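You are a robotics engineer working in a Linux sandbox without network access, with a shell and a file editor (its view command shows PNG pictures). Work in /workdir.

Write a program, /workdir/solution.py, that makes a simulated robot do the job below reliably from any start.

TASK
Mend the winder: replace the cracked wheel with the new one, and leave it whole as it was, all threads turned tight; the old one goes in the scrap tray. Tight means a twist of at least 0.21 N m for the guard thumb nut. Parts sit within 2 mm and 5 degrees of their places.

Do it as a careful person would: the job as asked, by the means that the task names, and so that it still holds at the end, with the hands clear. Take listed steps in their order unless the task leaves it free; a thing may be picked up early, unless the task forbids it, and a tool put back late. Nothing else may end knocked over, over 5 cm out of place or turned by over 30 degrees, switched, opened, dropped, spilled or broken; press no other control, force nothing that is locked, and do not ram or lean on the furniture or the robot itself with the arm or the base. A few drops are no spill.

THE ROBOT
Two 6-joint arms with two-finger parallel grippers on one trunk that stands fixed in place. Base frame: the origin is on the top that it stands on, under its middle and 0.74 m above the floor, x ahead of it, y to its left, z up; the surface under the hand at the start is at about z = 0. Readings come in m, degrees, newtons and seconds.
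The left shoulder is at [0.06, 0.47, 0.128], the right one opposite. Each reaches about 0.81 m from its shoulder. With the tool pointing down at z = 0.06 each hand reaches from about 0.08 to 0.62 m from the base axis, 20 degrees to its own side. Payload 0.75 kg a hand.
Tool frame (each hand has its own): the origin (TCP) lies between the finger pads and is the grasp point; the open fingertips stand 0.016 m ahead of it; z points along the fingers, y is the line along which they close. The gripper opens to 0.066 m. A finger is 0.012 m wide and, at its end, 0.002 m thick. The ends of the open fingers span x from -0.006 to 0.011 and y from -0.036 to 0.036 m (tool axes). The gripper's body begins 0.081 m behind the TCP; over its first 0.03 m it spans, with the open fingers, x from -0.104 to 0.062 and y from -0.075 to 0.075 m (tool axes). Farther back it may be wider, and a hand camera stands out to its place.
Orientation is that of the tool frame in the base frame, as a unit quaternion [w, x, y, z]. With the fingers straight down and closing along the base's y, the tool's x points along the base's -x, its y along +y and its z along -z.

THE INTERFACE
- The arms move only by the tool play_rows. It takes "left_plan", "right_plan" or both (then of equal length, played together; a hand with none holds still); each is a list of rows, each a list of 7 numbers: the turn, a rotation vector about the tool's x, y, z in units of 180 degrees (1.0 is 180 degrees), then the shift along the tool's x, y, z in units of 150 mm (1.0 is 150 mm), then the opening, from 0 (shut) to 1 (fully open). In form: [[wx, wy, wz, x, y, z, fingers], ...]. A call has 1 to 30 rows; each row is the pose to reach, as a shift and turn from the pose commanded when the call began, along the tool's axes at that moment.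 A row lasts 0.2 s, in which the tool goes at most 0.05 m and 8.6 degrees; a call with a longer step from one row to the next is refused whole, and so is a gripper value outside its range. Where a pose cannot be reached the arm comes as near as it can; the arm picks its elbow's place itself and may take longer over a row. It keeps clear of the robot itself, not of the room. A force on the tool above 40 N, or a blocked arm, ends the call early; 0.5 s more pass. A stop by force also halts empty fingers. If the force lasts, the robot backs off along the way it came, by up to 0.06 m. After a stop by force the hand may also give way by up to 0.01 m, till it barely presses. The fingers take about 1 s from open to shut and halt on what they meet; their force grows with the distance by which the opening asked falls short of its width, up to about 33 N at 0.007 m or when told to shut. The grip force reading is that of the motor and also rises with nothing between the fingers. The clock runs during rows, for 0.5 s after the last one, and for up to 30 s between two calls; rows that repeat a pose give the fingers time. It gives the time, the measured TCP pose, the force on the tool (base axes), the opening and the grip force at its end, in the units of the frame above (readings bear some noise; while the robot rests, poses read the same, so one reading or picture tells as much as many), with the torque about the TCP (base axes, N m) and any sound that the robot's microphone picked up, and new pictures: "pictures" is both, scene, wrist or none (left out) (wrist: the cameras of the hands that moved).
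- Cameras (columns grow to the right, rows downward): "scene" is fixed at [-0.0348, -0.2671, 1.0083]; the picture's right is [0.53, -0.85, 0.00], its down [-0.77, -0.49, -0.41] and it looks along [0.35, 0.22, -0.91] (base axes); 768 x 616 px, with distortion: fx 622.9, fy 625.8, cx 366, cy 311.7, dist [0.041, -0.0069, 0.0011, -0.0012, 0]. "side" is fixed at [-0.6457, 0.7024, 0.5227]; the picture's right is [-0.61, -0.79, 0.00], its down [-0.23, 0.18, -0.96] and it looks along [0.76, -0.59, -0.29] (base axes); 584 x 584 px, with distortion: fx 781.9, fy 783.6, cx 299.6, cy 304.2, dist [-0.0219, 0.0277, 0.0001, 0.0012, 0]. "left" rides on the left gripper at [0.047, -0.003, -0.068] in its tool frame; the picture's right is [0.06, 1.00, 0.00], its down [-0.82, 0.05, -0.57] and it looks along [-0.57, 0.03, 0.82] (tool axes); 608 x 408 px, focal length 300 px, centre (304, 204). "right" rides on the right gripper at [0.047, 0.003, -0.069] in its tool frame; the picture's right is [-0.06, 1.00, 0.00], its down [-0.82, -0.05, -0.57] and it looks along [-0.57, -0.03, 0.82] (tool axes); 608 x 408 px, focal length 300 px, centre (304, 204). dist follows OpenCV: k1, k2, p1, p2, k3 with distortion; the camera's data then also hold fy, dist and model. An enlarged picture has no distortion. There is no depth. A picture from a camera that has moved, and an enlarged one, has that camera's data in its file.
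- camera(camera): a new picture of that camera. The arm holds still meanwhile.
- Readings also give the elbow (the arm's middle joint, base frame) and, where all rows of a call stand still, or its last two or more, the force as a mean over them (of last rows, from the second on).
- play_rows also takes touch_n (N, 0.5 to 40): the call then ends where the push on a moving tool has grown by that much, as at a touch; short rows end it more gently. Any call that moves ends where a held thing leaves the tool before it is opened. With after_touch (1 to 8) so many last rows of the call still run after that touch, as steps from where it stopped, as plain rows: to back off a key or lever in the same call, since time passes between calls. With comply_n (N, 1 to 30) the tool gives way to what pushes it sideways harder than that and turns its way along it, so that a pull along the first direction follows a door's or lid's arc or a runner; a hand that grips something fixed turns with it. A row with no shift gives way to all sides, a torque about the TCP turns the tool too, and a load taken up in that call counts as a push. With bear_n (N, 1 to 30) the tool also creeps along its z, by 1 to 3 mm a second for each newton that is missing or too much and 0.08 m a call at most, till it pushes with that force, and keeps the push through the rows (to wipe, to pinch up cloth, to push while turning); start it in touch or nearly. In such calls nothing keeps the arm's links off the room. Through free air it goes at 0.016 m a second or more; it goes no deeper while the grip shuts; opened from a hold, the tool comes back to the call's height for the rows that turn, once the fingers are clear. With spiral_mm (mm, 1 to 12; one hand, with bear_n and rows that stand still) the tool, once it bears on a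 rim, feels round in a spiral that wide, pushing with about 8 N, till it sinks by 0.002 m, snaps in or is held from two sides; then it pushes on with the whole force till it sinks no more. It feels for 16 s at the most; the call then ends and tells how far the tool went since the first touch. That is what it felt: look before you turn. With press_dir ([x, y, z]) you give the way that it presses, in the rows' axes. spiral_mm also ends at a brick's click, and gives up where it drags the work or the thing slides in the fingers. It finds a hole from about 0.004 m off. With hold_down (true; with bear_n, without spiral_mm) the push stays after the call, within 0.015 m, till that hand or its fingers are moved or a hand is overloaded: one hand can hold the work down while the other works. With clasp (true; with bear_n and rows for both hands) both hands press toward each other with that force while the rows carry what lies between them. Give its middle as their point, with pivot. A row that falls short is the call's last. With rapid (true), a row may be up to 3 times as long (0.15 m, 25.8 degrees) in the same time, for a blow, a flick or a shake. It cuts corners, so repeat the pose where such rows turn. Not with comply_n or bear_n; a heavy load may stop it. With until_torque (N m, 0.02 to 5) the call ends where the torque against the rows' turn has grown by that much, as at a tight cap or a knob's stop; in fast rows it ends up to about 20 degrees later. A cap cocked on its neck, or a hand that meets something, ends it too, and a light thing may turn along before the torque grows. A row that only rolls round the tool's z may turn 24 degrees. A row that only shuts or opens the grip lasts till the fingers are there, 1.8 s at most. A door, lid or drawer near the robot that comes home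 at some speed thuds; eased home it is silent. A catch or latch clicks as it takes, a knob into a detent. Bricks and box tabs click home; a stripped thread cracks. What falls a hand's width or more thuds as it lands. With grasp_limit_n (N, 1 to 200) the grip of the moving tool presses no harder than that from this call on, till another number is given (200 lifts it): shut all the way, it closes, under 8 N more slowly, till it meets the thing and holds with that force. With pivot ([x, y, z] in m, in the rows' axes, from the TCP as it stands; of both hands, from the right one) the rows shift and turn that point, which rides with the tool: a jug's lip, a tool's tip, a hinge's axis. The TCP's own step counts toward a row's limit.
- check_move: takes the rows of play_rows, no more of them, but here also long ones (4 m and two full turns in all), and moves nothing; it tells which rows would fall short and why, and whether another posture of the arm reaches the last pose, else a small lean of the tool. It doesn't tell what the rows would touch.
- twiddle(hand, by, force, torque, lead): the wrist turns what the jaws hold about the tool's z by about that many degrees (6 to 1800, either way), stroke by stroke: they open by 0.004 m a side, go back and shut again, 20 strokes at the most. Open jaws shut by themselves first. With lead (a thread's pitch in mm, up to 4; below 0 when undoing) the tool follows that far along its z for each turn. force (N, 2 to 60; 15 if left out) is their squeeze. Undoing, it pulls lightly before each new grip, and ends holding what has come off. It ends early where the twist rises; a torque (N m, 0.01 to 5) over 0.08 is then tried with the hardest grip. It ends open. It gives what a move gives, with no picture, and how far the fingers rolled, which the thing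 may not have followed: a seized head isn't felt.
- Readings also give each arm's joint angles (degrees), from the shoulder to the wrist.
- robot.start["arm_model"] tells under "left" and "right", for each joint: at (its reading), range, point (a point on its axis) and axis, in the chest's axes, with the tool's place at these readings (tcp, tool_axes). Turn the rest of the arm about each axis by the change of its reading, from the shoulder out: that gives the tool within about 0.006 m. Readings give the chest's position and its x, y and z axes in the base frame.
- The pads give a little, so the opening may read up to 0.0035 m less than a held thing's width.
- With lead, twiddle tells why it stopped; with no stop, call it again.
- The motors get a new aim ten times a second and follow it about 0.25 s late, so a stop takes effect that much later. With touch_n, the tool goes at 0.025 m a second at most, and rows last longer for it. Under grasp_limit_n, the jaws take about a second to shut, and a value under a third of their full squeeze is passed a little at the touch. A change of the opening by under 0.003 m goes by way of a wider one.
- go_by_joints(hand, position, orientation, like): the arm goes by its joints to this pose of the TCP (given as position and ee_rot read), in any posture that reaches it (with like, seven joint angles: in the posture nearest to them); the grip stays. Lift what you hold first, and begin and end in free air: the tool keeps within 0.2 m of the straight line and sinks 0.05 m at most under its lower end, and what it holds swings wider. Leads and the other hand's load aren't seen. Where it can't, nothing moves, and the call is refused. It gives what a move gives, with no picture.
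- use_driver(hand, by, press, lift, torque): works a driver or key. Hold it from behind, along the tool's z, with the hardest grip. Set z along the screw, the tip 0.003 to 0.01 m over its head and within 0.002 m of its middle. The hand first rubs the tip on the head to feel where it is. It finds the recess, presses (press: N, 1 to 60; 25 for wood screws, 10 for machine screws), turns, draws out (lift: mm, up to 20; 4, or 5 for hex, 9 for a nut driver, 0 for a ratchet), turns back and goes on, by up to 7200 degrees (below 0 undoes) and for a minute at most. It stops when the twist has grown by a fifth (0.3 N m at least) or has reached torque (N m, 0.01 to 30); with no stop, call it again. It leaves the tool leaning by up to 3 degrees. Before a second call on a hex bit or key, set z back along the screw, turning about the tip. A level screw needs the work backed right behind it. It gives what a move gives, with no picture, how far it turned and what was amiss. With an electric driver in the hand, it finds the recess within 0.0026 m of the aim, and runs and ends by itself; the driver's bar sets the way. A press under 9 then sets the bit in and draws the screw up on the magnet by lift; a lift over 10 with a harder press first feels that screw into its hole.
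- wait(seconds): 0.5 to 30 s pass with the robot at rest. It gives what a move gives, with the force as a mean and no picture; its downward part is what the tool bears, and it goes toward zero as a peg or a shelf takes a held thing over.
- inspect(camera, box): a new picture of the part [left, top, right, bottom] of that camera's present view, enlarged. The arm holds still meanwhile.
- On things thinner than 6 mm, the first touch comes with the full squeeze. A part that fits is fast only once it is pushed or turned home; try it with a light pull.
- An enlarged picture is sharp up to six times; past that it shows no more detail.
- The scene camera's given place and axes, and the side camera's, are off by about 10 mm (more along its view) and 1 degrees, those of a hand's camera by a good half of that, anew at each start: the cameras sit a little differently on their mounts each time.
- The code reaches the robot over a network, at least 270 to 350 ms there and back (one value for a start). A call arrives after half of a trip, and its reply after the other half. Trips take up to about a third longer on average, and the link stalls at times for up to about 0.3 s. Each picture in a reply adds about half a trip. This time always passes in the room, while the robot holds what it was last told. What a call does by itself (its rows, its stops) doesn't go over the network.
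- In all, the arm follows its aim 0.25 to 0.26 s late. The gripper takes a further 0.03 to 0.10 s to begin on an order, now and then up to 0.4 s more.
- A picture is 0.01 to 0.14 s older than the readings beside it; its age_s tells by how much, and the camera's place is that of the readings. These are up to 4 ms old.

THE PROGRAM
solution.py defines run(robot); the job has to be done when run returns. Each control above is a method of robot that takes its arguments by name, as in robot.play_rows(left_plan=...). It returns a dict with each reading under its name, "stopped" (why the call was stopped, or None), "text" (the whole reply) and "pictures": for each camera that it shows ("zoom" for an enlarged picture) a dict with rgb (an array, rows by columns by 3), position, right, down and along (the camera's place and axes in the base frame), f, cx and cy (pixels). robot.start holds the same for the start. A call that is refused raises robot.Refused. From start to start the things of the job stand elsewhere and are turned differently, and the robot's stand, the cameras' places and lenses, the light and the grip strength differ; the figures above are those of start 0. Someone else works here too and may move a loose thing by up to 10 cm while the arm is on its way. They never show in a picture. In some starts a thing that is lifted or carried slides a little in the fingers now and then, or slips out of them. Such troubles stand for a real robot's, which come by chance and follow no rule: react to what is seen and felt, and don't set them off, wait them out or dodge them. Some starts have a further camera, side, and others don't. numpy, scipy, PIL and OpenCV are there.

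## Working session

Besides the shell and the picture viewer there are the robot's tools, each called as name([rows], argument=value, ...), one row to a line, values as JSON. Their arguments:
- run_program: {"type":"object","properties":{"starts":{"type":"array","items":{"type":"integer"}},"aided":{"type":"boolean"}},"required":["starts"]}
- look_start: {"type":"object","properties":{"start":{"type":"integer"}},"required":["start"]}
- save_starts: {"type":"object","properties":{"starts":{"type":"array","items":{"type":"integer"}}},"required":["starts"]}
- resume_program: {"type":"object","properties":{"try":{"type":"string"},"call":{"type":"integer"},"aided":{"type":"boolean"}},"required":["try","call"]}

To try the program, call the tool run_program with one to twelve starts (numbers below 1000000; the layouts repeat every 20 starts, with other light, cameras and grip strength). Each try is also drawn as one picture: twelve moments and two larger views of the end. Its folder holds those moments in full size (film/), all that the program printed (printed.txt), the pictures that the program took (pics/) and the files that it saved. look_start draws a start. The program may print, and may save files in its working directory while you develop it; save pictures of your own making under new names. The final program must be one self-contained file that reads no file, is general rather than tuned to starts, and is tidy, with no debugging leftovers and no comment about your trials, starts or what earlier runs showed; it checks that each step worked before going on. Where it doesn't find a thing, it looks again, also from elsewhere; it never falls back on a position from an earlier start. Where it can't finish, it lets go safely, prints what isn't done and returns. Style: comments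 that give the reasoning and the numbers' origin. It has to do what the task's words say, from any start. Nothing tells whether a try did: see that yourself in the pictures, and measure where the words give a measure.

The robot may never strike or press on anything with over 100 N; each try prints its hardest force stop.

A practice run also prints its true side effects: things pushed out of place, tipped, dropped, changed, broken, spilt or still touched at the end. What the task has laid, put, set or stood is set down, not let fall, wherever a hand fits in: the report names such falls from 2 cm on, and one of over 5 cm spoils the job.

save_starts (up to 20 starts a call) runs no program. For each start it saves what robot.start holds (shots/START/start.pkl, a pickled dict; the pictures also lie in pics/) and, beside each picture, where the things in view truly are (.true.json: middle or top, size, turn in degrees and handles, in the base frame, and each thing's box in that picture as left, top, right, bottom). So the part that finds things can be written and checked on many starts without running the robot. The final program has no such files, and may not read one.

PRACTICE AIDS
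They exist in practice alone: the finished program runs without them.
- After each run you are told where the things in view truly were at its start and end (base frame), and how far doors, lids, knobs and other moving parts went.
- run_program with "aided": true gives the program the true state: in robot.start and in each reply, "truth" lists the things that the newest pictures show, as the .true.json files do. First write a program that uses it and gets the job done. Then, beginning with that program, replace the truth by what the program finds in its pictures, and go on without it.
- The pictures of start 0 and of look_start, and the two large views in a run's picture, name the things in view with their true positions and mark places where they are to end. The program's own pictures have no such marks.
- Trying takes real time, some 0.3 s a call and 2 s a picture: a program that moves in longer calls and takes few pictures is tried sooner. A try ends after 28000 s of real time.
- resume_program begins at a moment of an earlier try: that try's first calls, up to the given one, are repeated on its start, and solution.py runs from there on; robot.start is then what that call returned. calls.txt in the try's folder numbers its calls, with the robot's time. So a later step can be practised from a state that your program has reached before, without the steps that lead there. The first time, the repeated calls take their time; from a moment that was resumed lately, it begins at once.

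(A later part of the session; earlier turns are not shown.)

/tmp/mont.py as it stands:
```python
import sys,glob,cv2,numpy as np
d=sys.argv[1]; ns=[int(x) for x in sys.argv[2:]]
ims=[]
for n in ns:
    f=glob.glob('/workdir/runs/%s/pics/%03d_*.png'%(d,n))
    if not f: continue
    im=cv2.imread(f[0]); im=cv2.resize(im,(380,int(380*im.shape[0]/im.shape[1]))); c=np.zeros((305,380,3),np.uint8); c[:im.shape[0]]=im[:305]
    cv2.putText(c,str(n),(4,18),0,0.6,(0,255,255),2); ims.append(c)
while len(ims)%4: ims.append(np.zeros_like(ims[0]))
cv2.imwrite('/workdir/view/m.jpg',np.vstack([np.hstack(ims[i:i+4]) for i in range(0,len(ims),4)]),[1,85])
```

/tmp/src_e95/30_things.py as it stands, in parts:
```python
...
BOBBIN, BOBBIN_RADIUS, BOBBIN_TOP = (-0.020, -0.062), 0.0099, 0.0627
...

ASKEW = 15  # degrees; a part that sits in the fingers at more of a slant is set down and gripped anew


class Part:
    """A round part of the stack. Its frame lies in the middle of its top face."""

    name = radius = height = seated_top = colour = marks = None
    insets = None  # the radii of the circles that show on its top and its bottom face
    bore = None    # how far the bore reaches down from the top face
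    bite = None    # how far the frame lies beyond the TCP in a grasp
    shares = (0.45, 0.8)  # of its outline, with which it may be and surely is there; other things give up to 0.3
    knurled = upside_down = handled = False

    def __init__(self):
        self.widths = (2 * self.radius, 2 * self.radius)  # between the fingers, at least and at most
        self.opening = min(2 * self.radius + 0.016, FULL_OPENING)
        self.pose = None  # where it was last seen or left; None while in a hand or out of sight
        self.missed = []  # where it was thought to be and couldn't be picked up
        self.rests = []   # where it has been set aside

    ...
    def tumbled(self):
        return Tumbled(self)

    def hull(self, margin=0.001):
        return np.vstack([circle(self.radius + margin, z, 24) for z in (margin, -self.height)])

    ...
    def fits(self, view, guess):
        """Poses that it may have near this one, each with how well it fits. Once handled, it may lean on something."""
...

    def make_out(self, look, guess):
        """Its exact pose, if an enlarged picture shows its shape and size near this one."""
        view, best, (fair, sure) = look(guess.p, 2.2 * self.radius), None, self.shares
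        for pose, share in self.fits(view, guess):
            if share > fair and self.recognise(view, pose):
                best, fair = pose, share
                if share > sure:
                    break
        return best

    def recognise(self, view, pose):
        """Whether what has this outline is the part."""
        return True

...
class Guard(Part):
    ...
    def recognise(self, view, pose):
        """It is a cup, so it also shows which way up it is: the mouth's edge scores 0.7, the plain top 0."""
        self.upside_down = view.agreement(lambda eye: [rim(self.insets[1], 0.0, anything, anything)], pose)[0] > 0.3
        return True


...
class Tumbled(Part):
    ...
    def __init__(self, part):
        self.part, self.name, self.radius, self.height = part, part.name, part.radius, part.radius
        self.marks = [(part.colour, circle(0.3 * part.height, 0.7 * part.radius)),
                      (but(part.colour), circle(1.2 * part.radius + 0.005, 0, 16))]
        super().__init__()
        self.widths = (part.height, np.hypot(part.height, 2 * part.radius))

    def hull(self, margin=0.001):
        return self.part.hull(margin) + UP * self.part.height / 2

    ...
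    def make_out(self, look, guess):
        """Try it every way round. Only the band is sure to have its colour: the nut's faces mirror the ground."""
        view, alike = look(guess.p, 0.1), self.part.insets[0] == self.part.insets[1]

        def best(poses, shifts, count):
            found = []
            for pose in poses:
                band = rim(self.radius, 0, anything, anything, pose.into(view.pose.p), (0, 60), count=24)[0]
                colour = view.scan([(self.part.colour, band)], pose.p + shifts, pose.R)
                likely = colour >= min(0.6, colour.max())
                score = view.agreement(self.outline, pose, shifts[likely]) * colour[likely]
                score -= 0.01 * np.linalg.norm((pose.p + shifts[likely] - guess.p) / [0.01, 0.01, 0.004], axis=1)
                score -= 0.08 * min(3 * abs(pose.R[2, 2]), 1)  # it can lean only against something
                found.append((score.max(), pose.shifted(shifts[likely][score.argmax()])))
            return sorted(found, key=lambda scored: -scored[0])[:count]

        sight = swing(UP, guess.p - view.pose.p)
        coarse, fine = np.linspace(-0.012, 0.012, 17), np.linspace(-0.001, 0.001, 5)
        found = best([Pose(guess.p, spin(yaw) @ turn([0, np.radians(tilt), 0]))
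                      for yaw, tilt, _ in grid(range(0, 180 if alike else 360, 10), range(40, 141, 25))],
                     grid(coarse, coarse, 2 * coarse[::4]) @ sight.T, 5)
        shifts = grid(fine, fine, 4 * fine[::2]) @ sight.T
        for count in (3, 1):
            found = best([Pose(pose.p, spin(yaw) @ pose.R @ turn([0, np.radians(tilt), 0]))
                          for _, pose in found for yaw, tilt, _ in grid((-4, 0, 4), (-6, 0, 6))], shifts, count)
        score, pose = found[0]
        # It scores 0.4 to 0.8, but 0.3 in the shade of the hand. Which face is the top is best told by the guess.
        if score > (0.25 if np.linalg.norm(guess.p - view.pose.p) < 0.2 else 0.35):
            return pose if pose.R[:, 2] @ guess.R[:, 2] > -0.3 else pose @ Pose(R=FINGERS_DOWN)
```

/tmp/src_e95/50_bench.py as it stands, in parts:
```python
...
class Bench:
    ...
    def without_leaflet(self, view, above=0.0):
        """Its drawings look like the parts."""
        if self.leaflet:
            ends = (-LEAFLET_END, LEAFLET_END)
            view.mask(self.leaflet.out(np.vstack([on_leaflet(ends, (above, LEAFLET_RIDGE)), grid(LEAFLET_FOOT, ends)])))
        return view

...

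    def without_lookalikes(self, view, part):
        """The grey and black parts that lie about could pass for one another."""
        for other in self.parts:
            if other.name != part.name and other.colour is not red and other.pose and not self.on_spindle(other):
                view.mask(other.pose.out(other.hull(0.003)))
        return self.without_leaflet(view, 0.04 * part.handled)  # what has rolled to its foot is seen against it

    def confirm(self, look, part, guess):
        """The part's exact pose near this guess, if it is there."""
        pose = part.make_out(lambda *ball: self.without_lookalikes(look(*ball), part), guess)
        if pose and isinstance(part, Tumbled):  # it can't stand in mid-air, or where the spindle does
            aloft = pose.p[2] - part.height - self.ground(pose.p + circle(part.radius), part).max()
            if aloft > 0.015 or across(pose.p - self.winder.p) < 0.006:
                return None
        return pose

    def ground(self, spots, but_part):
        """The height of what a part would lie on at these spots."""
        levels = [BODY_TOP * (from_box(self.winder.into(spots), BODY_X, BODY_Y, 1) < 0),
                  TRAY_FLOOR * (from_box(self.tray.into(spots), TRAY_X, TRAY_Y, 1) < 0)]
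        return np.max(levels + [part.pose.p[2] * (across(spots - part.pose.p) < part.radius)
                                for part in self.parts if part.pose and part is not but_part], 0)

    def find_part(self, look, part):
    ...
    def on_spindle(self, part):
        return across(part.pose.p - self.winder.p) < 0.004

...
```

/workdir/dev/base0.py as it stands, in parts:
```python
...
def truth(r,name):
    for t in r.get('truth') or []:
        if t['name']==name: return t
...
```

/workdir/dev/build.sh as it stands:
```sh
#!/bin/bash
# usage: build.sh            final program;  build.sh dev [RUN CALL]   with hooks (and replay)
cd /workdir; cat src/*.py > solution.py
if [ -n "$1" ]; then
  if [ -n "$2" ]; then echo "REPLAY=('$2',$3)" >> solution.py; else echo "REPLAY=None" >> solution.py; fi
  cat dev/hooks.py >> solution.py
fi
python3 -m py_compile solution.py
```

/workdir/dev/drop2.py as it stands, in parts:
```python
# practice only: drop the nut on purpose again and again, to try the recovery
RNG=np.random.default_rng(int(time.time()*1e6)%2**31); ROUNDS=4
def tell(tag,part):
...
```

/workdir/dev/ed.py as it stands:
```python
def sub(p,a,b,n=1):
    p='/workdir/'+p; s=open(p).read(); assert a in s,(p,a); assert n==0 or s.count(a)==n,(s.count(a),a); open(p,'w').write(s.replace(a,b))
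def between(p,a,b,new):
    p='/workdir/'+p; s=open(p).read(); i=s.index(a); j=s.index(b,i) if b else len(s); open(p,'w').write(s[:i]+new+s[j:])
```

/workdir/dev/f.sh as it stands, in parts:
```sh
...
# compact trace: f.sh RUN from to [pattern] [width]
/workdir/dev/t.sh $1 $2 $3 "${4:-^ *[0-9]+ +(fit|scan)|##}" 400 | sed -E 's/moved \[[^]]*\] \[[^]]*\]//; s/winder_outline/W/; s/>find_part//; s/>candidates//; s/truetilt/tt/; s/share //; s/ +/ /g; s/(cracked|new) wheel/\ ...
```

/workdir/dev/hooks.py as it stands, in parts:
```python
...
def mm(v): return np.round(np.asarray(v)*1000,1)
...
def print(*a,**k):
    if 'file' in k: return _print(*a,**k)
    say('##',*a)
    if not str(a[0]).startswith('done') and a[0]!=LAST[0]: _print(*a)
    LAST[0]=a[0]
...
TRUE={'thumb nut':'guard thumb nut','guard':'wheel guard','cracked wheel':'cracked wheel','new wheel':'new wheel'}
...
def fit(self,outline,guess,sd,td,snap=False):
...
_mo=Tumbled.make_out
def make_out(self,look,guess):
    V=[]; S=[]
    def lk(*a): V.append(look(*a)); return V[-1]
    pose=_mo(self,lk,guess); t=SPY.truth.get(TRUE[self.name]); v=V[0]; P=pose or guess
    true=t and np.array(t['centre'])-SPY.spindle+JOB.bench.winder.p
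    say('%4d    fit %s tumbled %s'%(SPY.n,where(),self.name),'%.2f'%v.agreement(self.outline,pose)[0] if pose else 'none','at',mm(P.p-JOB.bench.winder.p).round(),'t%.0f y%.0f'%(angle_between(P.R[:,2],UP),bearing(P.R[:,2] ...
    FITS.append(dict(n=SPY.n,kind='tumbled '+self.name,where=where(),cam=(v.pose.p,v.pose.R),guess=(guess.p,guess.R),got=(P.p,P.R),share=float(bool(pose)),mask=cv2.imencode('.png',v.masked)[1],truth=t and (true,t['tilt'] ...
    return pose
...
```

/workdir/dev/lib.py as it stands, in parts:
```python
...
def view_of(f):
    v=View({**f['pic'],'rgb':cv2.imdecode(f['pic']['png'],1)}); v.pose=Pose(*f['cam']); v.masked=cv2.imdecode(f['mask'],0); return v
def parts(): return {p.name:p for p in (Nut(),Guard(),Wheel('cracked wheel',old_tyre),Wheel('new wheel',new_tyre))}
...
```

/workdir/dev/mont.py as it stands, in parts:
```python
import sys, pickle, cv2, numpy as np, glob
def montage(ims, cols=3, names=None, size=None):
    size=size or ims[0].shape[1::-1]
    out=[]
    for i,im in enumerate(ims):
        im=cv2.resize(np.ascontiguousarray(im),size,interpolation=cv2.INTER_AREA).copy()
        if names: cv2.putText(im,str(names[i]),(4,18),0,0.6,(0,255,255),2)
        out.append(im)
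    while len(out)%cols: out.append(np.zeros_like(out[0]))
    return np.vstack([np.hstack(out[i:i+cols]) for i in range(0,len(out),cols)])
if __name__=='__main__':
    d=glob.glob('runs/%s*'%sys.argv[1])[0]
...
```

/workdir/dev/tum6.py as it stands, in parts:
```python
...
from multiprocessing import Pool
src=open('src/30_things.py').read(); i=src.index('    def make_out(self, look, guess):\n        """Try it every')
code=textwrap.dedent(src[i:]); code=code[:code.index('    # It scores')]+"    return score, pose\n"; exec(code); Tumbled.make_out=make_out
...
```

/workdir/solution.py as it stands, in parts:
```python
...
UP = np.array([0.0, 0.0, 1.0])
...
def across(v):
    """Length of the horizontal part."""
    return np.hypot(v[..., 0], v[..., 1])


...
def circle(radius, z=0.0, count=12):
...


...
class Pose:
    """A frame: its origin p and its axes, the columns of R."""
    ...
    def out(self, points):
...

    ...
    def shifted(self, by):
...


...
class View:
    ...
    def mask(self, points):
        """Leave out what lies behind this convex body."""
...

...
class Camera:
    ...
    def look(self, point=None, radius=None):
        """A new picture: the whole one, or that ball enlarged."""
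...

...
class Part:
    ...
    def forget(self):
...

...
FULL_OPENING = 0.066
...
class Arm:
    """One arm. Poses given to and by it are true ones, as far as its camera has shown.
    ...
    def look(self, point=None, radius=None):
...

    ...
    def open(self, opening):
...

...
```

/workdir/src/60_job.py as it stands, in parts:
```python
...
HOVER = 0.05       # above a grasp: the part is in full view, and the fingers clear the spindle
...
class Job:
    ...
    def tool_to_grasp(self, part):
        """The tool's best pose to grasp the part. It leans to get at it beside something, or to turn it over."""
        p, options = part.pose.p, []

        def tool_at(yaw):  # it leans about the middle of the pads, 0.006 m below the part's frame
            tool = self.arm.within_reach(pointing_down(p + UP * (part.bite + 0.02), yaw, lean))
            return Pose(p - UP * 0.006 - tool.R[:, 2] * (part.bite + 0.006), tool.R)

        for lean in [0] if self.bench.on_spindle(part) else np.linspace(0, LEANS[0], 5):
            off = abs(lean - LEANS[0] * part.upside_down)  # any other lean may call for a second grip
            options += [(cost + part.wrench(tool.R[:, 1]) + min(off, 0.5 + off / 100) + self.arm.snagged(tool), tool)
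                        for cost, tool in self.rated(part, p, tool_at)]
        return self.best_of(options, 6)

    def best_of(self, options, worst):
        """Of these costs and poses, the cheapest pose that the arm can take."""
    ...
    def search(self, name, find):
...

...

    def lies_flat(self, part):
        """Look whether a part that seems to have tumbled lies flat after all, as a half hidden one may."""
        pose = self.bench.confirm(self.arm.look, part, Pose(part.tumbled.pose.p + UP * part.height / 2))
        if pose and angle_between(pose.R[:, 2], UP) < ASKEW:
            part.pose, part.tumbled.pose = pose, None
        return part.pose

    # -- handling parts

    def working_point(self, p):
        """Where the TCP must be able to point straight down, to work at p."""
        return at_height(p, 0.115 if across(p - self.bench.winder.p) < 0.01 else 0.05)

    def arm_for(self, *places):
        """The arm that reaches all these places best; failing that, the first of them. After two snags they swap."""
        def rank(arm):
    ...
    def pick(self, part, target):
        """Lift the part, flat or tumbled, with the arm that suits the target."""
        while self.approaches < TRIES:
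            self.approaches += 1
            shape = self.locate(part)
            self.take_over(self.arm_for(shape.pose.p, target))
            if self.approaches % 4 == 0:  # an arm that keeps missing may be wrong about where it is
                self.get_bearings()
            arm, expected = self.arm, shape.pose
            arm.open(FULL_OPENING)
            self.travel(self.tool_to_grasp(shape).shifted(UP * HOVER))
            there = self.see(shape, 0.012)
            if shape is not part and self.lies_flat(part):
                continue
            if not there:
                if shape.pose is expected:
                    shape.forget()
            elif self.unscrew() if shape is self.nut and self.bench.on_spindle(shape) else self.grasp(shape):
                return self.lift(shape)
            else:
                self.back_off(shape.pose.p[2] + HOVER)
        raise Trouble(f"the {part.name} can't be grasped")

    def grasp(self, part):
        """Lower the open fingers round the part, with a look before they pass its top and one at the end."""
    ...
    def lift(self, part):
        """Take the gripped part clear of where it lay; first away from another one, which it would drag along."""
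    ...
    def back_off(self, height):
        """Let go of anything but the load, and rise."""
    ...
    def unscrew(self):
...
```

View /workdir/view/m.jpg

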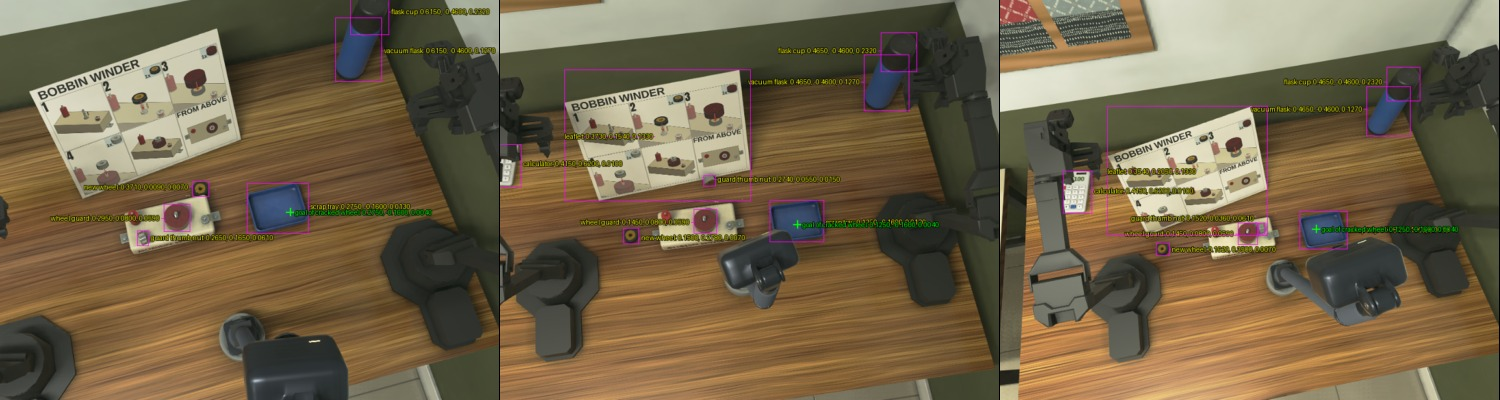

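```bash
cd /workdir && awk '$1>=164 && $1<=232' runs/048_start335/trace.txt | grep -v "scan\| fit " | cut -c1-175 | head -60; sed -n '/^class View/,/def scan/p' src/20_vision.py; sed -n '/^class Camera/,$p' src/20_vision.py
```

```text
 164 l   262 bring>pick>open 1 p 118.8 362.0 314.8 lag 2 1 -3 F -1.2 -0.3 -2.0 M 0.01 o 65.9 
 167 l   270 pick>travel>go 30 p 120.9 3.7 98.3 lag 2 1 -5 F -3.3 5.2 -0.2 M 0.06 o 65.9 
 168 l   272 pick>travel>go 3 p 124.1 -21.9 82.2 lag 3 -4 0 F -2.4 6.4 -0.6 M 0.11 o 65.9 
 171 l   276 bring>pick>open 1 p 124.6 -22.7 82.4 lag 0 -4 1 F -2.3 5.5 -1.0 M 0.1 o 65.9 
 174 l   278 pick>travel>go 4 p 126.4 -27.2 74.9 lag -1 -3 1 F 0.6 -2.6 2.3 M 0.06 o 65.9 
 177 l   282 pick>grasp>open 1 p 127.0 -26.1 73.5 lag 0 1 -4 F -0.9 -0.2 1.1 M 0.0 o 45.9 
 179 l   284 grasp>centre>nudge 1 p 124.8 -23.8 69.2 lag -1 0 -3 F 1.5 -5.2 0.6 M 0.02 o 45.9 
 180 l   285 grasp>centre>nudge 1 p 122.3 -22.4 63.2 lag -3 0 1 F 3.3 -8.7 -1.6 M 0.07 o 45.9 
 181 l   286 grasp>lower>nudge 2 p 122.3 -24.5 61.7 lag -3 -2 7 F 2.8 -5.2 1.2 M 0.08 o 45.9 
 182 l   287 grasp>lower>nudge 2 p 122.2 -25.2 59.4 lag -3 -2 3 F -0.5 -0.8 0.4 M -0.01 o 45.9 
 183 l   289 grasp>lower>nudge 2 p 122.8 -23.5 55.0 lag -2 0 -1 F -2.0 3.8 1.3 M 0.02 o 45.9 
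 184 l   290 grasp>lower>nudge 2 p 123.4 -24.8 51.1 lag -2 -1 -3 F -0.8 -0.5 2.6 M 0.06 o 45.9 
 185 l   291 grasp>lower>nudge 2 p 122.7 -24.5 46.6 lag -3 -1 -5 F 1.2 -0.6 3.0 M 0.01 o 45.9 
 186 l   292 grasp>lower>nudge 2 p 121.9 -23.5 40.8 lag -3 0 -6 F 0.5 -1.6 2.7 M 0.0 o 45.9 
 187 l   294 grasp>lower>nudge 2 p 121.6 -24.0 33.0 lag -3 -1 -6 F 0.2 0.7 1.4 M 0.02 o 45.9 
 188 l   295 grasp>lower>nudge 1 p 122.1 -25.6 30.8 lag -2 -1 -5 F 0.5 -0.7 2.4 M 0.06 o 45.9 
 190 l   298 grasp>centre>nudge 1 p 121.7 -23.5 28.2 lag -1 0 -4 F 1.2 -2.3 1.2 M 0.04 o 45.9 
 191 l   299 grasp>lower>nudge 2 p 120.8 -25.0 24.6 lag -3 -1 -2 F 0.4 -2.2 2.9 M 0.06 o 45.9 
 192 l   300 grasp>lower>nudge 2 p 120.4 -23.8 18.3 lag -3 0 -4 F -0.7 1.6 1.0 M -0.07 o 45.9 
 193 l   302 grasp>lower>nudge 1 p 120.7 -24.2 16.1 lag -3 -1 -4 F -0.9 3.2 8.1 M 0.05 o 45.4 
 194 l   303 grasp>lower>nudge 1 p 120.7 -24.5 16.1 lag -4 -2 -6 F -2.0 4.4 12.5 M 0.0 o 44.8 
 195 l   304 grasp>lower>nudge 1 p 120.7 -24.7 16.0 lag -4 -2 -9 F -4.2 9.2 15.2 M -0.01 o 44.4 
 197 l   307 pick>back_off>open 1 p 120.5 -22.7 16.0 lag -5 -2 -11 F -5.4 10.1 20.2 M -0.15 o 50.1 
 198 l   309 back_off>rise>go 6 p 121.3 -18.8 65.4 lag -4 -4 -11 F -0.3 0.1 -3.0 M -0.05 o 52.4 
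 199 l   310 bring>pick>open 1 p 121.1 -18.6 66.3 lag -1 -4 8 F -0.2 0.4 -4.0 M -0.04 o 65.9 
 200 l   312 bring>back_off>open 1 p 121.2 -18.7 67.2 lag -1 -4 7 F -0.1 -0.8 -2.3 M -0.04 o 65.9 
 201 l   313 back_off>rise>go 2 p 121.8 -15.8 86.6 lag -1 -4 6 F 0.6 0.5 -3.1 M 0.0 o 65.9 
 203 l   320 park>travel>go 30 p 119.9 349.4 304.7 lag -1 -3 8 F 0.2 -0.2 -3.8 M 0.01 o 65.9 
 204 l   322 park>travel>go 2 p 120.6 361.7 314.6 lag 1 1 -2 F -1.5 -0.2 -4.7 M -0.08 o 65.9 
 217 l   339 pick>get_bearings>open 1 p 120.8 362.2 316.9 lag 0 1 -5 F 0.7 0.0 0.5 M -0.02 o 49.9 
 218 l   340 pick>get_bearings>open 1 p 120.8 362.3 316.9 lag 0 1 -7 F 0.0 -0.6 0.5 M -0.02 o 66.2 
 220 l   348 get_bearings>travel>go 29 p -25.6 23.4 193.0 lag 0 1 -7 F -1.0 5.6 -1.3 M -0.03 o 66.2 
 223 l   350 bring>pick>open 1 p -26.4 22.8 194.1 lag 1 -3 -3 F 0.5 5.0 -1.9 M -0.02 o 66.2 
 226 l   358 pick>travel>go 28 p 121.6 -26.9 91.0 lag 1 -3 -3 F 0.1 -1.3 2.1 M 0.08 o 66.2 
 229 l   362 pick>grasp>open 1 p 121.7 -26.5 90.5 lag 0 1 -8 F 0.1 0.9 1.3 M 0.0 o 46.0 
 230 l   363 bring>back_off>open 1 p 121.8 -26.4 90.3 lag 0 0 -8 F 0.0 0.6 1.9 M 0.01 o 54.2 
 231 l   365 back_off>rise>go 4 p 122.9 -24.3 114.3 lag 0 0 -8 F -0.4 0.1 -3.5 M -0.08 o 54.2 
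class View:
    """A picture, freed of distortion, and the pose of the camera that took it."""

    def __init__(self, picture, gains=1.0):
        rgb = picture["rgb"]
        self.focal = np.array([picture["f"], picture.get("fy", picture["f"])], float)
        self.middle = np.array([picture["cx"], picture["cy"]], float) - 0.5
        if np.any(picture.get("dist", 0)):
            lens = np.diag([*self.focal, 1.0])
            lens[:2, 2] = self.middle
            rgb = cv2.undistort(rgb, lens, np.array(picture["dist"], float))
        self.rgb = (rgb * gains).astype(np.float32)
        self.size = np.array(rgb.shape[1::-1])
        axes = np.c_[picture["right"], picture["down"], picture["along"]]
        self.pose = Pose(picture["position"], Rotation.from_matrix(axes).as_matrix())
        self.masked = np.zeros(rgb.shape[:2], np.uint8)
        self.layers = {}

    def project(self, points):
        q = self.pose.into(points)
        return q[..., :2] / np.maximum(q[..., 2:], 1e-3) * self.focal + self.middle

    def pixels(self, uv):
        """Row and column of each image point, and whether it is in plain view."""
        col, row = np.moveaxis(np.clip(np.rint(uv), 0, self.size - 1).astype(int), -1, 0)
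        inside = np.all((uv > 3) & (uv < self.size - 4), axis=-1)
        return row, col, inside & (self.masked[row, col] == 0)

    def colour_at(self, points):
        row, col, seen = self.pixels(self.project(points))
        return np.median(self.rgb[row, col][seen], 0) if seen.any() else np.zeros(3)

    def fill(self, image, points, value):
        """Paint over where this convex body shows. It is cut off just before the lens."""
        ahead = self.pose.into(points)[:, 2] - 0.01
        front, back = ahead > 0, ahead <= 0
        share = ahead[front, None, None] / (ahead[front, None, None] - ahead[back, None])
        cuts = points[front, None] + share * (points[back] - points[front, None])
        if front.any():
            uv = self.project(np.vstack([points[front], cuts.reshape(-1, 3)]))
            cv2.fillPoly(image, [cv2.convexHull(uv.astype(np.int32))], value)

    def mask(self, points):
        """Leave out what lies behind this convex body."""
        self.fill(self.masked, points, 1)

    def compare(self, earlier):
        """Note where this picture differs from an earlier one. Grain gives 0.02, shadows 0.2, a part 0.4 or more."""
        difference = gaussian_filter(np.log((self.rgb + 20) / (earlier.rgb + 20)), (1, 1, 0))
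        self.layers[changed] = ramp(np.linalg.norm(difference, axis=2), 0.05, 0.3)

    def scan(self, marks, spots, axes=np.eye(3)):
class Camera:
    def __init__(self, robot, name):
        self.robot, self.name, self.gains = robot, name, 1.0
        self.lens = View(robot.start["pictures"][name])

    def look(self, point=None, radius=None):
        """A new picture: the whole one, or that ball enlarged."""
        if point is None:
            return View(self.robot.camera(camera=self.name)["pictures"][self.name], self.gains)
        box = self.lens.box_round(point, radius)
        return View(self.robot.inspect(camera=self.name, box=box)["pictures"]["zoom"], self.gains)

    def balance(self, view, bench_points):
        """Undo a strong colour cast, judged by points that mostly show the bench."""
        cast = np.log(view.colour_at(bench_points) / WOOD_RGB + 1e-3)
        if np.ptp(cast) > 0.3:  # grain and sheen account for up to 0.15
            self.gains = self.gains * np.exp(0.85 * (cast.mean() - cast))  # sheen makes it look stronger


def rim(radius, z, inner, outer, eye=None, arc=(0, 180), middle=(0, 0), count=72):
    """Outline of a level circle; given eye, only its stretch within so many degrees of the eye's side."""
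    outward = circle(1.0, 0.0, count)
    if eye is not None:
        off = abs(wrap(np.arange(count) * 360 / count - bearing(eye - [*middle, 0])))
        outward = outward[(off >= arc[0]) & (off <= arc[1])]
    return radius * outward + [*middle, z], np.cross(UP, outward), outward, inner, outer


def far_side(radius, eye, middle=(0, 0)):
    """The arc of a cylinder's top edge that stands against the background."""
    return np.degrees(np.arccos(min(radius / across(eye - [*middle, 0]), 1))), 180


def flank(start, end, radius, side, inner, outer, eye, count):
    """Outline, on the given side, of a round bar that runs from start to end."""
    start, end = np.array(start, float), np.array(end, float)
    along = unit(end - start)
    sight = eye - start - along * ((eye - start) @ along)
    sideways = unit(np.cross(along, sight))
    share = min(radius / np.linalg.norm(sight), 1.0)
    outward = unit(sight) * share + sideways * np.sign(sideways @ side) * np.sqrt(1 - share ** 2)
    return (np.linspace(start, end, count) + radius * outward,
            np.tile(along, (count, 1)), np.tile(outward, (count, 1)), inner, outer)


def polygon(corners, inner, outer, count):
    """Outline of a flat, convex shape; outer gives the colour beyond each of its sides."""
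    corners = np.array(corners, float)
    stretches = []
    for start, end, beyond in zip(corners, np.roll(corners, -1, 0), outer):
        points = np.linspace(start, end, count + 4)[2:-2]
        stretches.append((points, np.tile(unit(end - start), (count, 1)),
                          np.tile(unit((start + end) / 2 - corners.mean(0)), (count, 1)), inner, beyond))
    return stretches
```

```bash
cd /workdir && cat dev/tumset.py dev/refit.py | head -70; python3 dev/tr.py 045:1035 1 2000 | grep -n "T \|##" | head -12 | cut -c1-140
```

```text
from lib import *
# every picture in which the program looked for the nut, with the truth
import sys
S=[]
for d in sorted(glob.glob('runs/024*')+glob.glob('runs/025*')+glob.glob('runs/02[6-9]*')+glob.glob('runs/03*')):
    try: LL=pickle.load(open(d+'/log.pkl','rb'))
    except Exception: continue
    tr={}; last=None; sp=None
    for l in LL:
        for t in l['r'].get('truth') or []:
            if t['name']=='guard thumb nut' and 'centre' in t: last={**t,'n':l['n']}
            if t['name']=='wheel guard' and sp is None and 'centre' in t: sp=at_height(t['centre'],0)
        tr[l['n']]=last
    for f in fits(d[5:]):
        if 'thumb nut' not in f['kind'] or 'measure_load' in f['where'] or 'grip_nut' in f['where'] or not tr[f['n']]: continue
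        t=tr[f['n']]; true=np.array(t['centre'])-sp+f['W'][0]; g=f['guess'][0]-(0 if 'tumbled' in f['kind'] else UP*0.0075)
        near=across(true-g)<0.018 and t['n']>=f['n']-1
        tum=15<t['tilt']<165
        if 'tumbled' not in f['kind']: continue
        S.append(dict(run=f['run'],n=f['n'],where=f['where'],pic=f['pic'],cam=f['cam'],mask=f['mask'],guess=f['guess'],true=true,tilt=t['tilt'],yaw=(t['yaw']+90)%180,label='tum' if near and tum else 'flat' if near else 'no' if across(true-g)>0.03 else 'edge'))
from collections import Counter
print(Counter(s['label'] for s in S)); print(Counter((s['run'],s['tilt']) for s in S if s['label']=='tum'))
pickle.dump(S,open('dev/tumset.pkl','wb'))
# refit logged part fits with the present code; compare with truth
from lib import *
import sys,time
P=parts(); TR={'thumb nut':'guard thumb nut'}
ims=[];names=[]
for run in sys.argv[1:]:
    for f in fits(run):
        if f['kind'] not in P or f['share']<0.2: continue
        kind=f['kind']; 
        if run=='015' and kind=='cracked wheel': kind='new wheel'
        v=view_of(f); inhand=f['where'].endswith('measure_load'); t=time.time()
        pose,share=v.fit(P[kind].outline,Pose(*f['guess']),f['sd'],f['td'],True)
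        W=Pose(*f['tool'])@pose if inhand else pose
        print(f['n'],kind,'%.2f->%.2f'%(f['share'],share),mm(W.p-f['W'][0]),'tilt %.1f'%angle_between(W.R[:,2],UP),f['truth'] and mm(f['truth'][0]),'%.2fs'%(time.time()-t))
        ims.append(draw(v,P[kind].outline,pose)); names.append('%d %.2f'%(f['n'],share))
cv2.imwrite('view/m.jpg',montage(ims[:16],4,names[:16],(456,306)),[1,90])
4:## done: see what stands where
26:## done: unscrew the thumb nut
32:## done: take off the guard
38:## the cracked wheel slipped out of the fingers; trying again
39:199 T  cracked wheel 0.57 at [11 11 68] t65 y0 ERR [11 11 10] true 0 173.0
40:206 T  cracked wheel 0.76 at [-2 0 55] t28 y170 ERR [-2 0 -3] true 0 173.0
41:216 T  cracked wheel 0.60 at [-1 -0 60] t28 y78 ERR [-1 -0 2] true 0 173.0
42:229 T  cracked wheel 0.63 at [ 0 1 60] t40 y80 ERR [0 1 2] true 0 173.0
43:234 T  cracked wheel 0.44 at [ 2 3 58] t59 y76 ERR [2 3 0] true 0 173.0
45:## the left arm met something on its way; trying again
46:## stopped, as the left arm met something on its way. Not done: put th
47:## the hand can't withdraw, as the left arm met something on its way
```

```bash
cd /workdir && cat > /tmp/e98.py <<'EOF'
import sys; sys.path.append('/workdir/dev')
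from ed import *
between('src/60_job.py','    def lies_flat(self, part):','    # -- handling parts','''    def lies_flat(self, part):
        """Look whether a part that seems to have tumbled surely lies flat after all, as a half hidden one may."""
        guess = Pose(part.tumbled.pose.p + UP * part.height / 2)
        view = self.arm.look(guess.p, part.framing)
        pose, share = view.fit(part.outline, guess, 0.006, 1.5, snap=True)
        if share > SURE and part.recognise(view, pose):
            part.pose, part.tumbled.pose = pose, None
        return part.pose

''')
sub('src/60_job.py','''        return self.best_of(options, 6)
''','''        return self.best_of(options, 6 + min(len(self.arm.snags), 2))  # a snag mustn't rule out the only way
''')
sub('src/30_things.py','''ASKEW = 15  # degrees; a part that sits in the fingers at more of a slant is set down and gripped anew
''','''ASKEW = 15  # degrees; a part that sits in the fingers at more of a slant is set down and gripped anew
SURE = 0.8  # the share of a part's outline that shows only if it lies just so
''')
sub('src/30_things.py','''    shares = (0.45, 0.8)  # of its outline, with which it may be and surely is there; other things give up to 0.3''',
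'''    shares = (0.45, SURE)  # of its outline, with which it may be there and needs no other fit; other things give 0.3''')
sub('src/30_things.py','''        self.opening = min(2 * self.radius + 0.016, FULL_OPENING)
''','''        self.opening = min(2 * self.radius + 0.016, FULL_OPENING)
        self.framing = 2.2 * self.radius  # how far round it an enlarged picture reaches
''')
sub('src/30_things.py','''    def make_out(self, look, guess):
        """Its exact pose, if an enlarged picture shows its shape and size near this one."""
        view, best, (fair, sure) = look(guess.p, 2.2 * self.radius), None, self.shares
''','''    def make_out(self, view, guess):
        """Its exact pose, if this enlarged picture shows its shape and size near the guess."""
        best, (fair, sure) = None, self.shares
''')
sub('src/30_things.py','''        self.widths = (part.height, np.hypot(part.height, 2 * part.radius))
''','''        self.widths, self.framing = (part.height, np.hypot(part.height, 2 * part.radius)), 0.1
''')
sub('src/30_things.py','''    def make_out(self, look, guess):
        """Try it''','''    def make_out(self, view, guess):
        """Try it''')
sub('src/30_things.py','''        view, alike = look(guess.p, 0.1), self.part.insets[0] == self.part.insets[1]
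''','''        alike = self.part.insets[0] == self.part.insets[1]
''')
between('src/50_bench.py','    def without_lookalikes(self, view, part):','    def ground(self','''    def without_lookalikes(self, view, part):
        """The grey and black parts that lie about could pass for one another, and the bobbin for the nut."""
        for other in self.parts:
            if other.name != part.name and other.colour is not red and other.pose and not self.on_spindle(other):
                view.mask(other.pose.out(other.hull(0.003)))
        if isinstance(part, Nut):
            view.mask(self.winder.out(circle(BOBBIN_RADIUS + 0.002, BOBBIN_TOP) + [*BOBBIN, 0]))
        return self.without_leaflet(view, 0.04 * part.handled)  # what has rolled to its foot is seen against it

    def confirm(self, look, part, guess):
        """The part's exact pose near this guess, if it is there."""
        view = self.without_lookalikes(look(guess.p, part.framing), part)
        pose = part.make_out(view, guess)
        return self.grounded(view, part, pose) if pose and isinstance(part, Tumbled) else pose

    def grounded(self, view, part, pose):
        """A tumbled part can't stand in mid-air or where the spindle does; if it seems sunk, it is nearer the lens."""
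        levels, sight = self.ground(pose.p + circle(part.radius), part), pose.p - view.pose.p
        if pose.p[2] - part.height < levels.max() + 0.015 and across(pose.p - self.winder.p) > 0.006:
            sunk = levels.min() - pose.out(part.hull(0))[:, 2].min() - 0.003  # a hand's height is that unsure
            return pose.shifted(sight / sight[2] * np.clip(sunk, 0, 0.01))

''')
sub('dev/hooks.py','''def make_out(self,look,guess):
    V=[]; S=[]
    def lk(*a): V.append(look(*a)); return V[-1]
    pose=_mo(self,lk,guess); t=SPY.truth.get(TRUE[self.name]); v=V[0]; P=pose or guess''','''def make_out(self,v,guess):
    pose=_mo(self,v,guess); t=SPY.truth.get(TRUE[self.name]); P=pose or guess''')
EOF
python3 /tmp/e98.py && dev/build.sh && awk 'length>120' solution.py; cat dev/lib.py | head -50; cat > /tmp/lf.py <<'EOF'
import sys; sys.path.append('/workdir/dev')
from lib import *
P=parts()
for run,ns in (('045_start1035',(206,216,229)),):
    for f in fits(run):
        if f['n'] in ns and 'tumbled' in f['kind']:
            v=view_of(f); part=P['cracked wheel']; pose,share=v.fit(part.outline,Pose(f['guess'][0]+UP*0.0065),0.006,1.5,snap=True); pose2,share2=v.fit(part.outline,Pose(f['got'][0]+UP*0.0065),0.006,1.5,snap=True)
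            print(f['n'],round(share,2),mm(pose.p-f['W'][0]),round(share2,2),mm(pose2.p-f['W'][0]))
import re
S=[]
for d in sorted(glob.glob('runs/04[78]*')):
    for l in open(d+'/trace.txt'):
        m=re.search(r'fit (\S+) thumb nut share ([\d.]+).*truetilt (\d+)',l)
        if m and 60<int(m[3])<120 and 'ERR' in l:
            e=np.array(l.split('ERR [')[1].split(']')[0].split(),float)
            if np.hypot(*e[:2])<20: S.append(float(m[2]))
print(len(S),np.sort(S)[-10:])
EOF
python3 /tmp/lf.py
```

```text
import glob, pickle, cv2, numpy as np
for _f in sorted(glob.glob('/workdir/src/*.py')): exec(compile(open(_f).read(),_f,'exec'))
np.set_printoptions(precision=4, suppress=True, linewidth=220)
from mont import montage
def mm(v): return np.round(np.asarray(v)*1000,1)
def load(run):
    L=pickle.load(open(glob.glob('/workdir/runs/%s*/log.pkl'%run)[0],'rb'))
    for l in L:
        for p in (l.get('r',{}).get('pictures') or {}).values():
            if 'png' in p: p['rgb']=cv2.imdecode(p.pop('png'),1)
    return L
def draw(view,outline,pose,im=None,reach=3):
    if im is None:
        im=view.rgb[:,:,::-1].astype(np.uint8).copy()
        cv2.drawContours(im,cv2.findContours(view.masked,cv2.RETR_LIST,cv2.CHAIN_APPROX_SIMPLE)[0],-1,(255,128,0),1)
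    for p,t,n,a,b in outline(pose.into(view.pose.p)):
        if not len(p): continue
        e,nn,seen,found=view.edges(pose.out(p),t@pose.R.T,n@pose.R.T,a,b,reach)
        uv=view.project(pose.out(p))
        for u,ee,s,f in zip(uv,e,seen,found):
            if s: cv2.circle(im,(int(round(u[0])),int(round(u[1]))),1,(0,255,0) if f and np.linalg.norm(u-ee)<1.2 else (255,0,255),-1)
    return im
def fits(run):
    d=sorted(glob.glob('/workdir/runs/%s*'%run))[0]
    L={l['n']:l for l in pickle.load(open(d+'/log.pkl','rb'))}
    for f in pickle.load(open(d+'/fits.pkl','rb')):
        f['pic']=list(L[f['n']]['r']['pictures'].values())[0]; f['run']=d.split('/')[-1]
        yield f
def view_of(f):
    v=View({**f['pic'],'rgb':cv2.imdecode(f['pic']['png'],1)}); v.pose=Pose(*f['cam']); v.masked=cv2.imdecode(f['mask'],0); return v
def parts(): return {p.name:p for p in (Nut(),Guard(),Wheel('cracked wheel',old_tyre),Wheel('new wheel',new_tyre))}
def outline_of(f): return Tumbled(parts()[f['kind'][8:]]).outline if f['kind'].startswith('tumbled') else parts()[f['kind']].outline if f['kind'] in parts() else fingers_outline(f['opening']) if f['kind']=='<lambda>' else globals()[f['kind']]Traceback (most recent call last):
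  File "/tmp/lf.py", line 2, in <module>
    from lib import *
  File "/workdir/dev/lib.py", line 4, in <module>
    from mont import montage
  File "/tmp/mont.py", line 2, in <module>
    d=sys.argv[1]; ns=[int(x) for x in sys.argv[2:]]
      ~~~~~~~~^^^
IndexError: list index out of range
```

```bash
cd /workdir && cp /tmp/lf.py dev/lf.py && python3 dev/lf.py
```

```text
206 0.68 [-0.2 -0.  63.8] 0.75 [-1.2  0.4 61.5]
216 0.81 [ 0.3  0.1 64.1] 0.81 [ 0.3  0.1 64.1]
229 0.85 [ 0.3 -0.2 64.1] 0.85 [ 0.3 -0.2 64.1]
546 [0.58 0.59 0.6  0.6  0.6  0.61 0.62 0.64 0.64 0.67]
```

```bash
cd /workdir && cat > dev/lf.py <<'EOF'
from lib import *
P=parts()
def flat(v,part,p):
    pose=Pose(p+UP*part.height/2)
    for doubt in (0.006,0.003): pose,share=v.fit(part.outline,Pose(pose.p),doubt,1.5,snap=True)
    return pose,share
for f in fits('045_start1035'):
    if f['n'] in (206,216,229) and 'tumbled' in f['kind']:
        v=view_of(f); pose,share=flat(v,P['cracked wheel'],f['guess'][0]); print(f['n'],round(share,2),mm(pose.p-f['W'][0]))
R=[]
for d in sorted(glob.glob('runs/04[78]*')):
    seen=set()
    for f in fits(d[5:]):
        if f['kind']=='thumb nut' and f['truth'] and f['n'] not in seen and f['cam'][0][2]<0.25 and 60<f['truth'][1]<120 and across(f['guess'][0]-f['W'][0]-f['truth'][0])<0.015:
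            seen.add(f['n']); R.append(flat(view_of(f),P['thumb nut'],f['guess'][0]-UP*0.0075)[1])
print(len(R),np.sort(R)[-10:])
EOF
python3 dev/lf.py
```

```text
206 0.69 [-0.5  0.1 63.5]
216 0.81 [ 0.3  0.1 64.1]
229 0.85 [ 0.3 -0.2 64.1]
121 [0.5625 0.5625 0.5625 0.5833 0.5938 0.6042 0.625  0.625  0.625  0.6354]
```

```bash
cd /workdir && cat > /tmp/e99.py <<'EOF'
import sys; sys.path.append('/workdir/dev')
from ed import *
sub('src/60_job.py','''    def lies_flat(self, part):
        """Look whether a part that seems to have tumbled surely lies flat after all, as a half hidden one may."""
''','''    def lies_flat(self, part, least):
        """Look whether a part that seems to have tumbled lies flat after all, as a half hidden one may."""
''')
sub('src/60_job.py','if share > SURE and part.recognise','if share > least and part.recognise')
sub('src/60_job.py','''            if shape is not part and self.lies_flat(part):
                continue
            if not there:
                if shape.pose is expected:
                    shape.forget()
            elif self.unscrew() if shape is self.nut and self.bench.on_spindle(shape) else self.grasp(shape):
                return self.lift(shape)
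            else:
                self.back_off(shape.pose.p[2] + HOVER)
''','''            unseen = shape.pose is expected
            if shape is not part and self.lies_flat(part, part.shares[0] if unseen else SURE):
                continue
            if there:
                if self.unscrew() if shape is self.nut and self.bench.on_spindle(shape) else self.grasp(shape):
                    return self.lift(shape)
                self.back_off(shape.pose.p[2] + HOVER)
            elif unseen:
                shape.forget()
''')
EOF
python3 /tmp/e99.py && dev/build.sh && awk 'length>120' solution.py; python3 /tmp/unused.py; dev/build.sh dev && cat dev/drop2.py >> solution.py && sed -i 's/ROUNDS=4/ROUNDS=3/' solution.py && cat >> solution.py <<'EOF'
T0=time.time()
def _note(self,reply,_n=Arm.note):
    if time.time()-T0>1400: raise RuntimeError('practice time is up at call %d'%SPY.n)
    _n(self,reply)
Arm.note=_note
EOF
python3 -m py_compile solution.py
```

```text
[]
leaflet_outline 478 {'eye'}
recognise 562 {'pose', 'view'}
outline 577 {'eye'}
```

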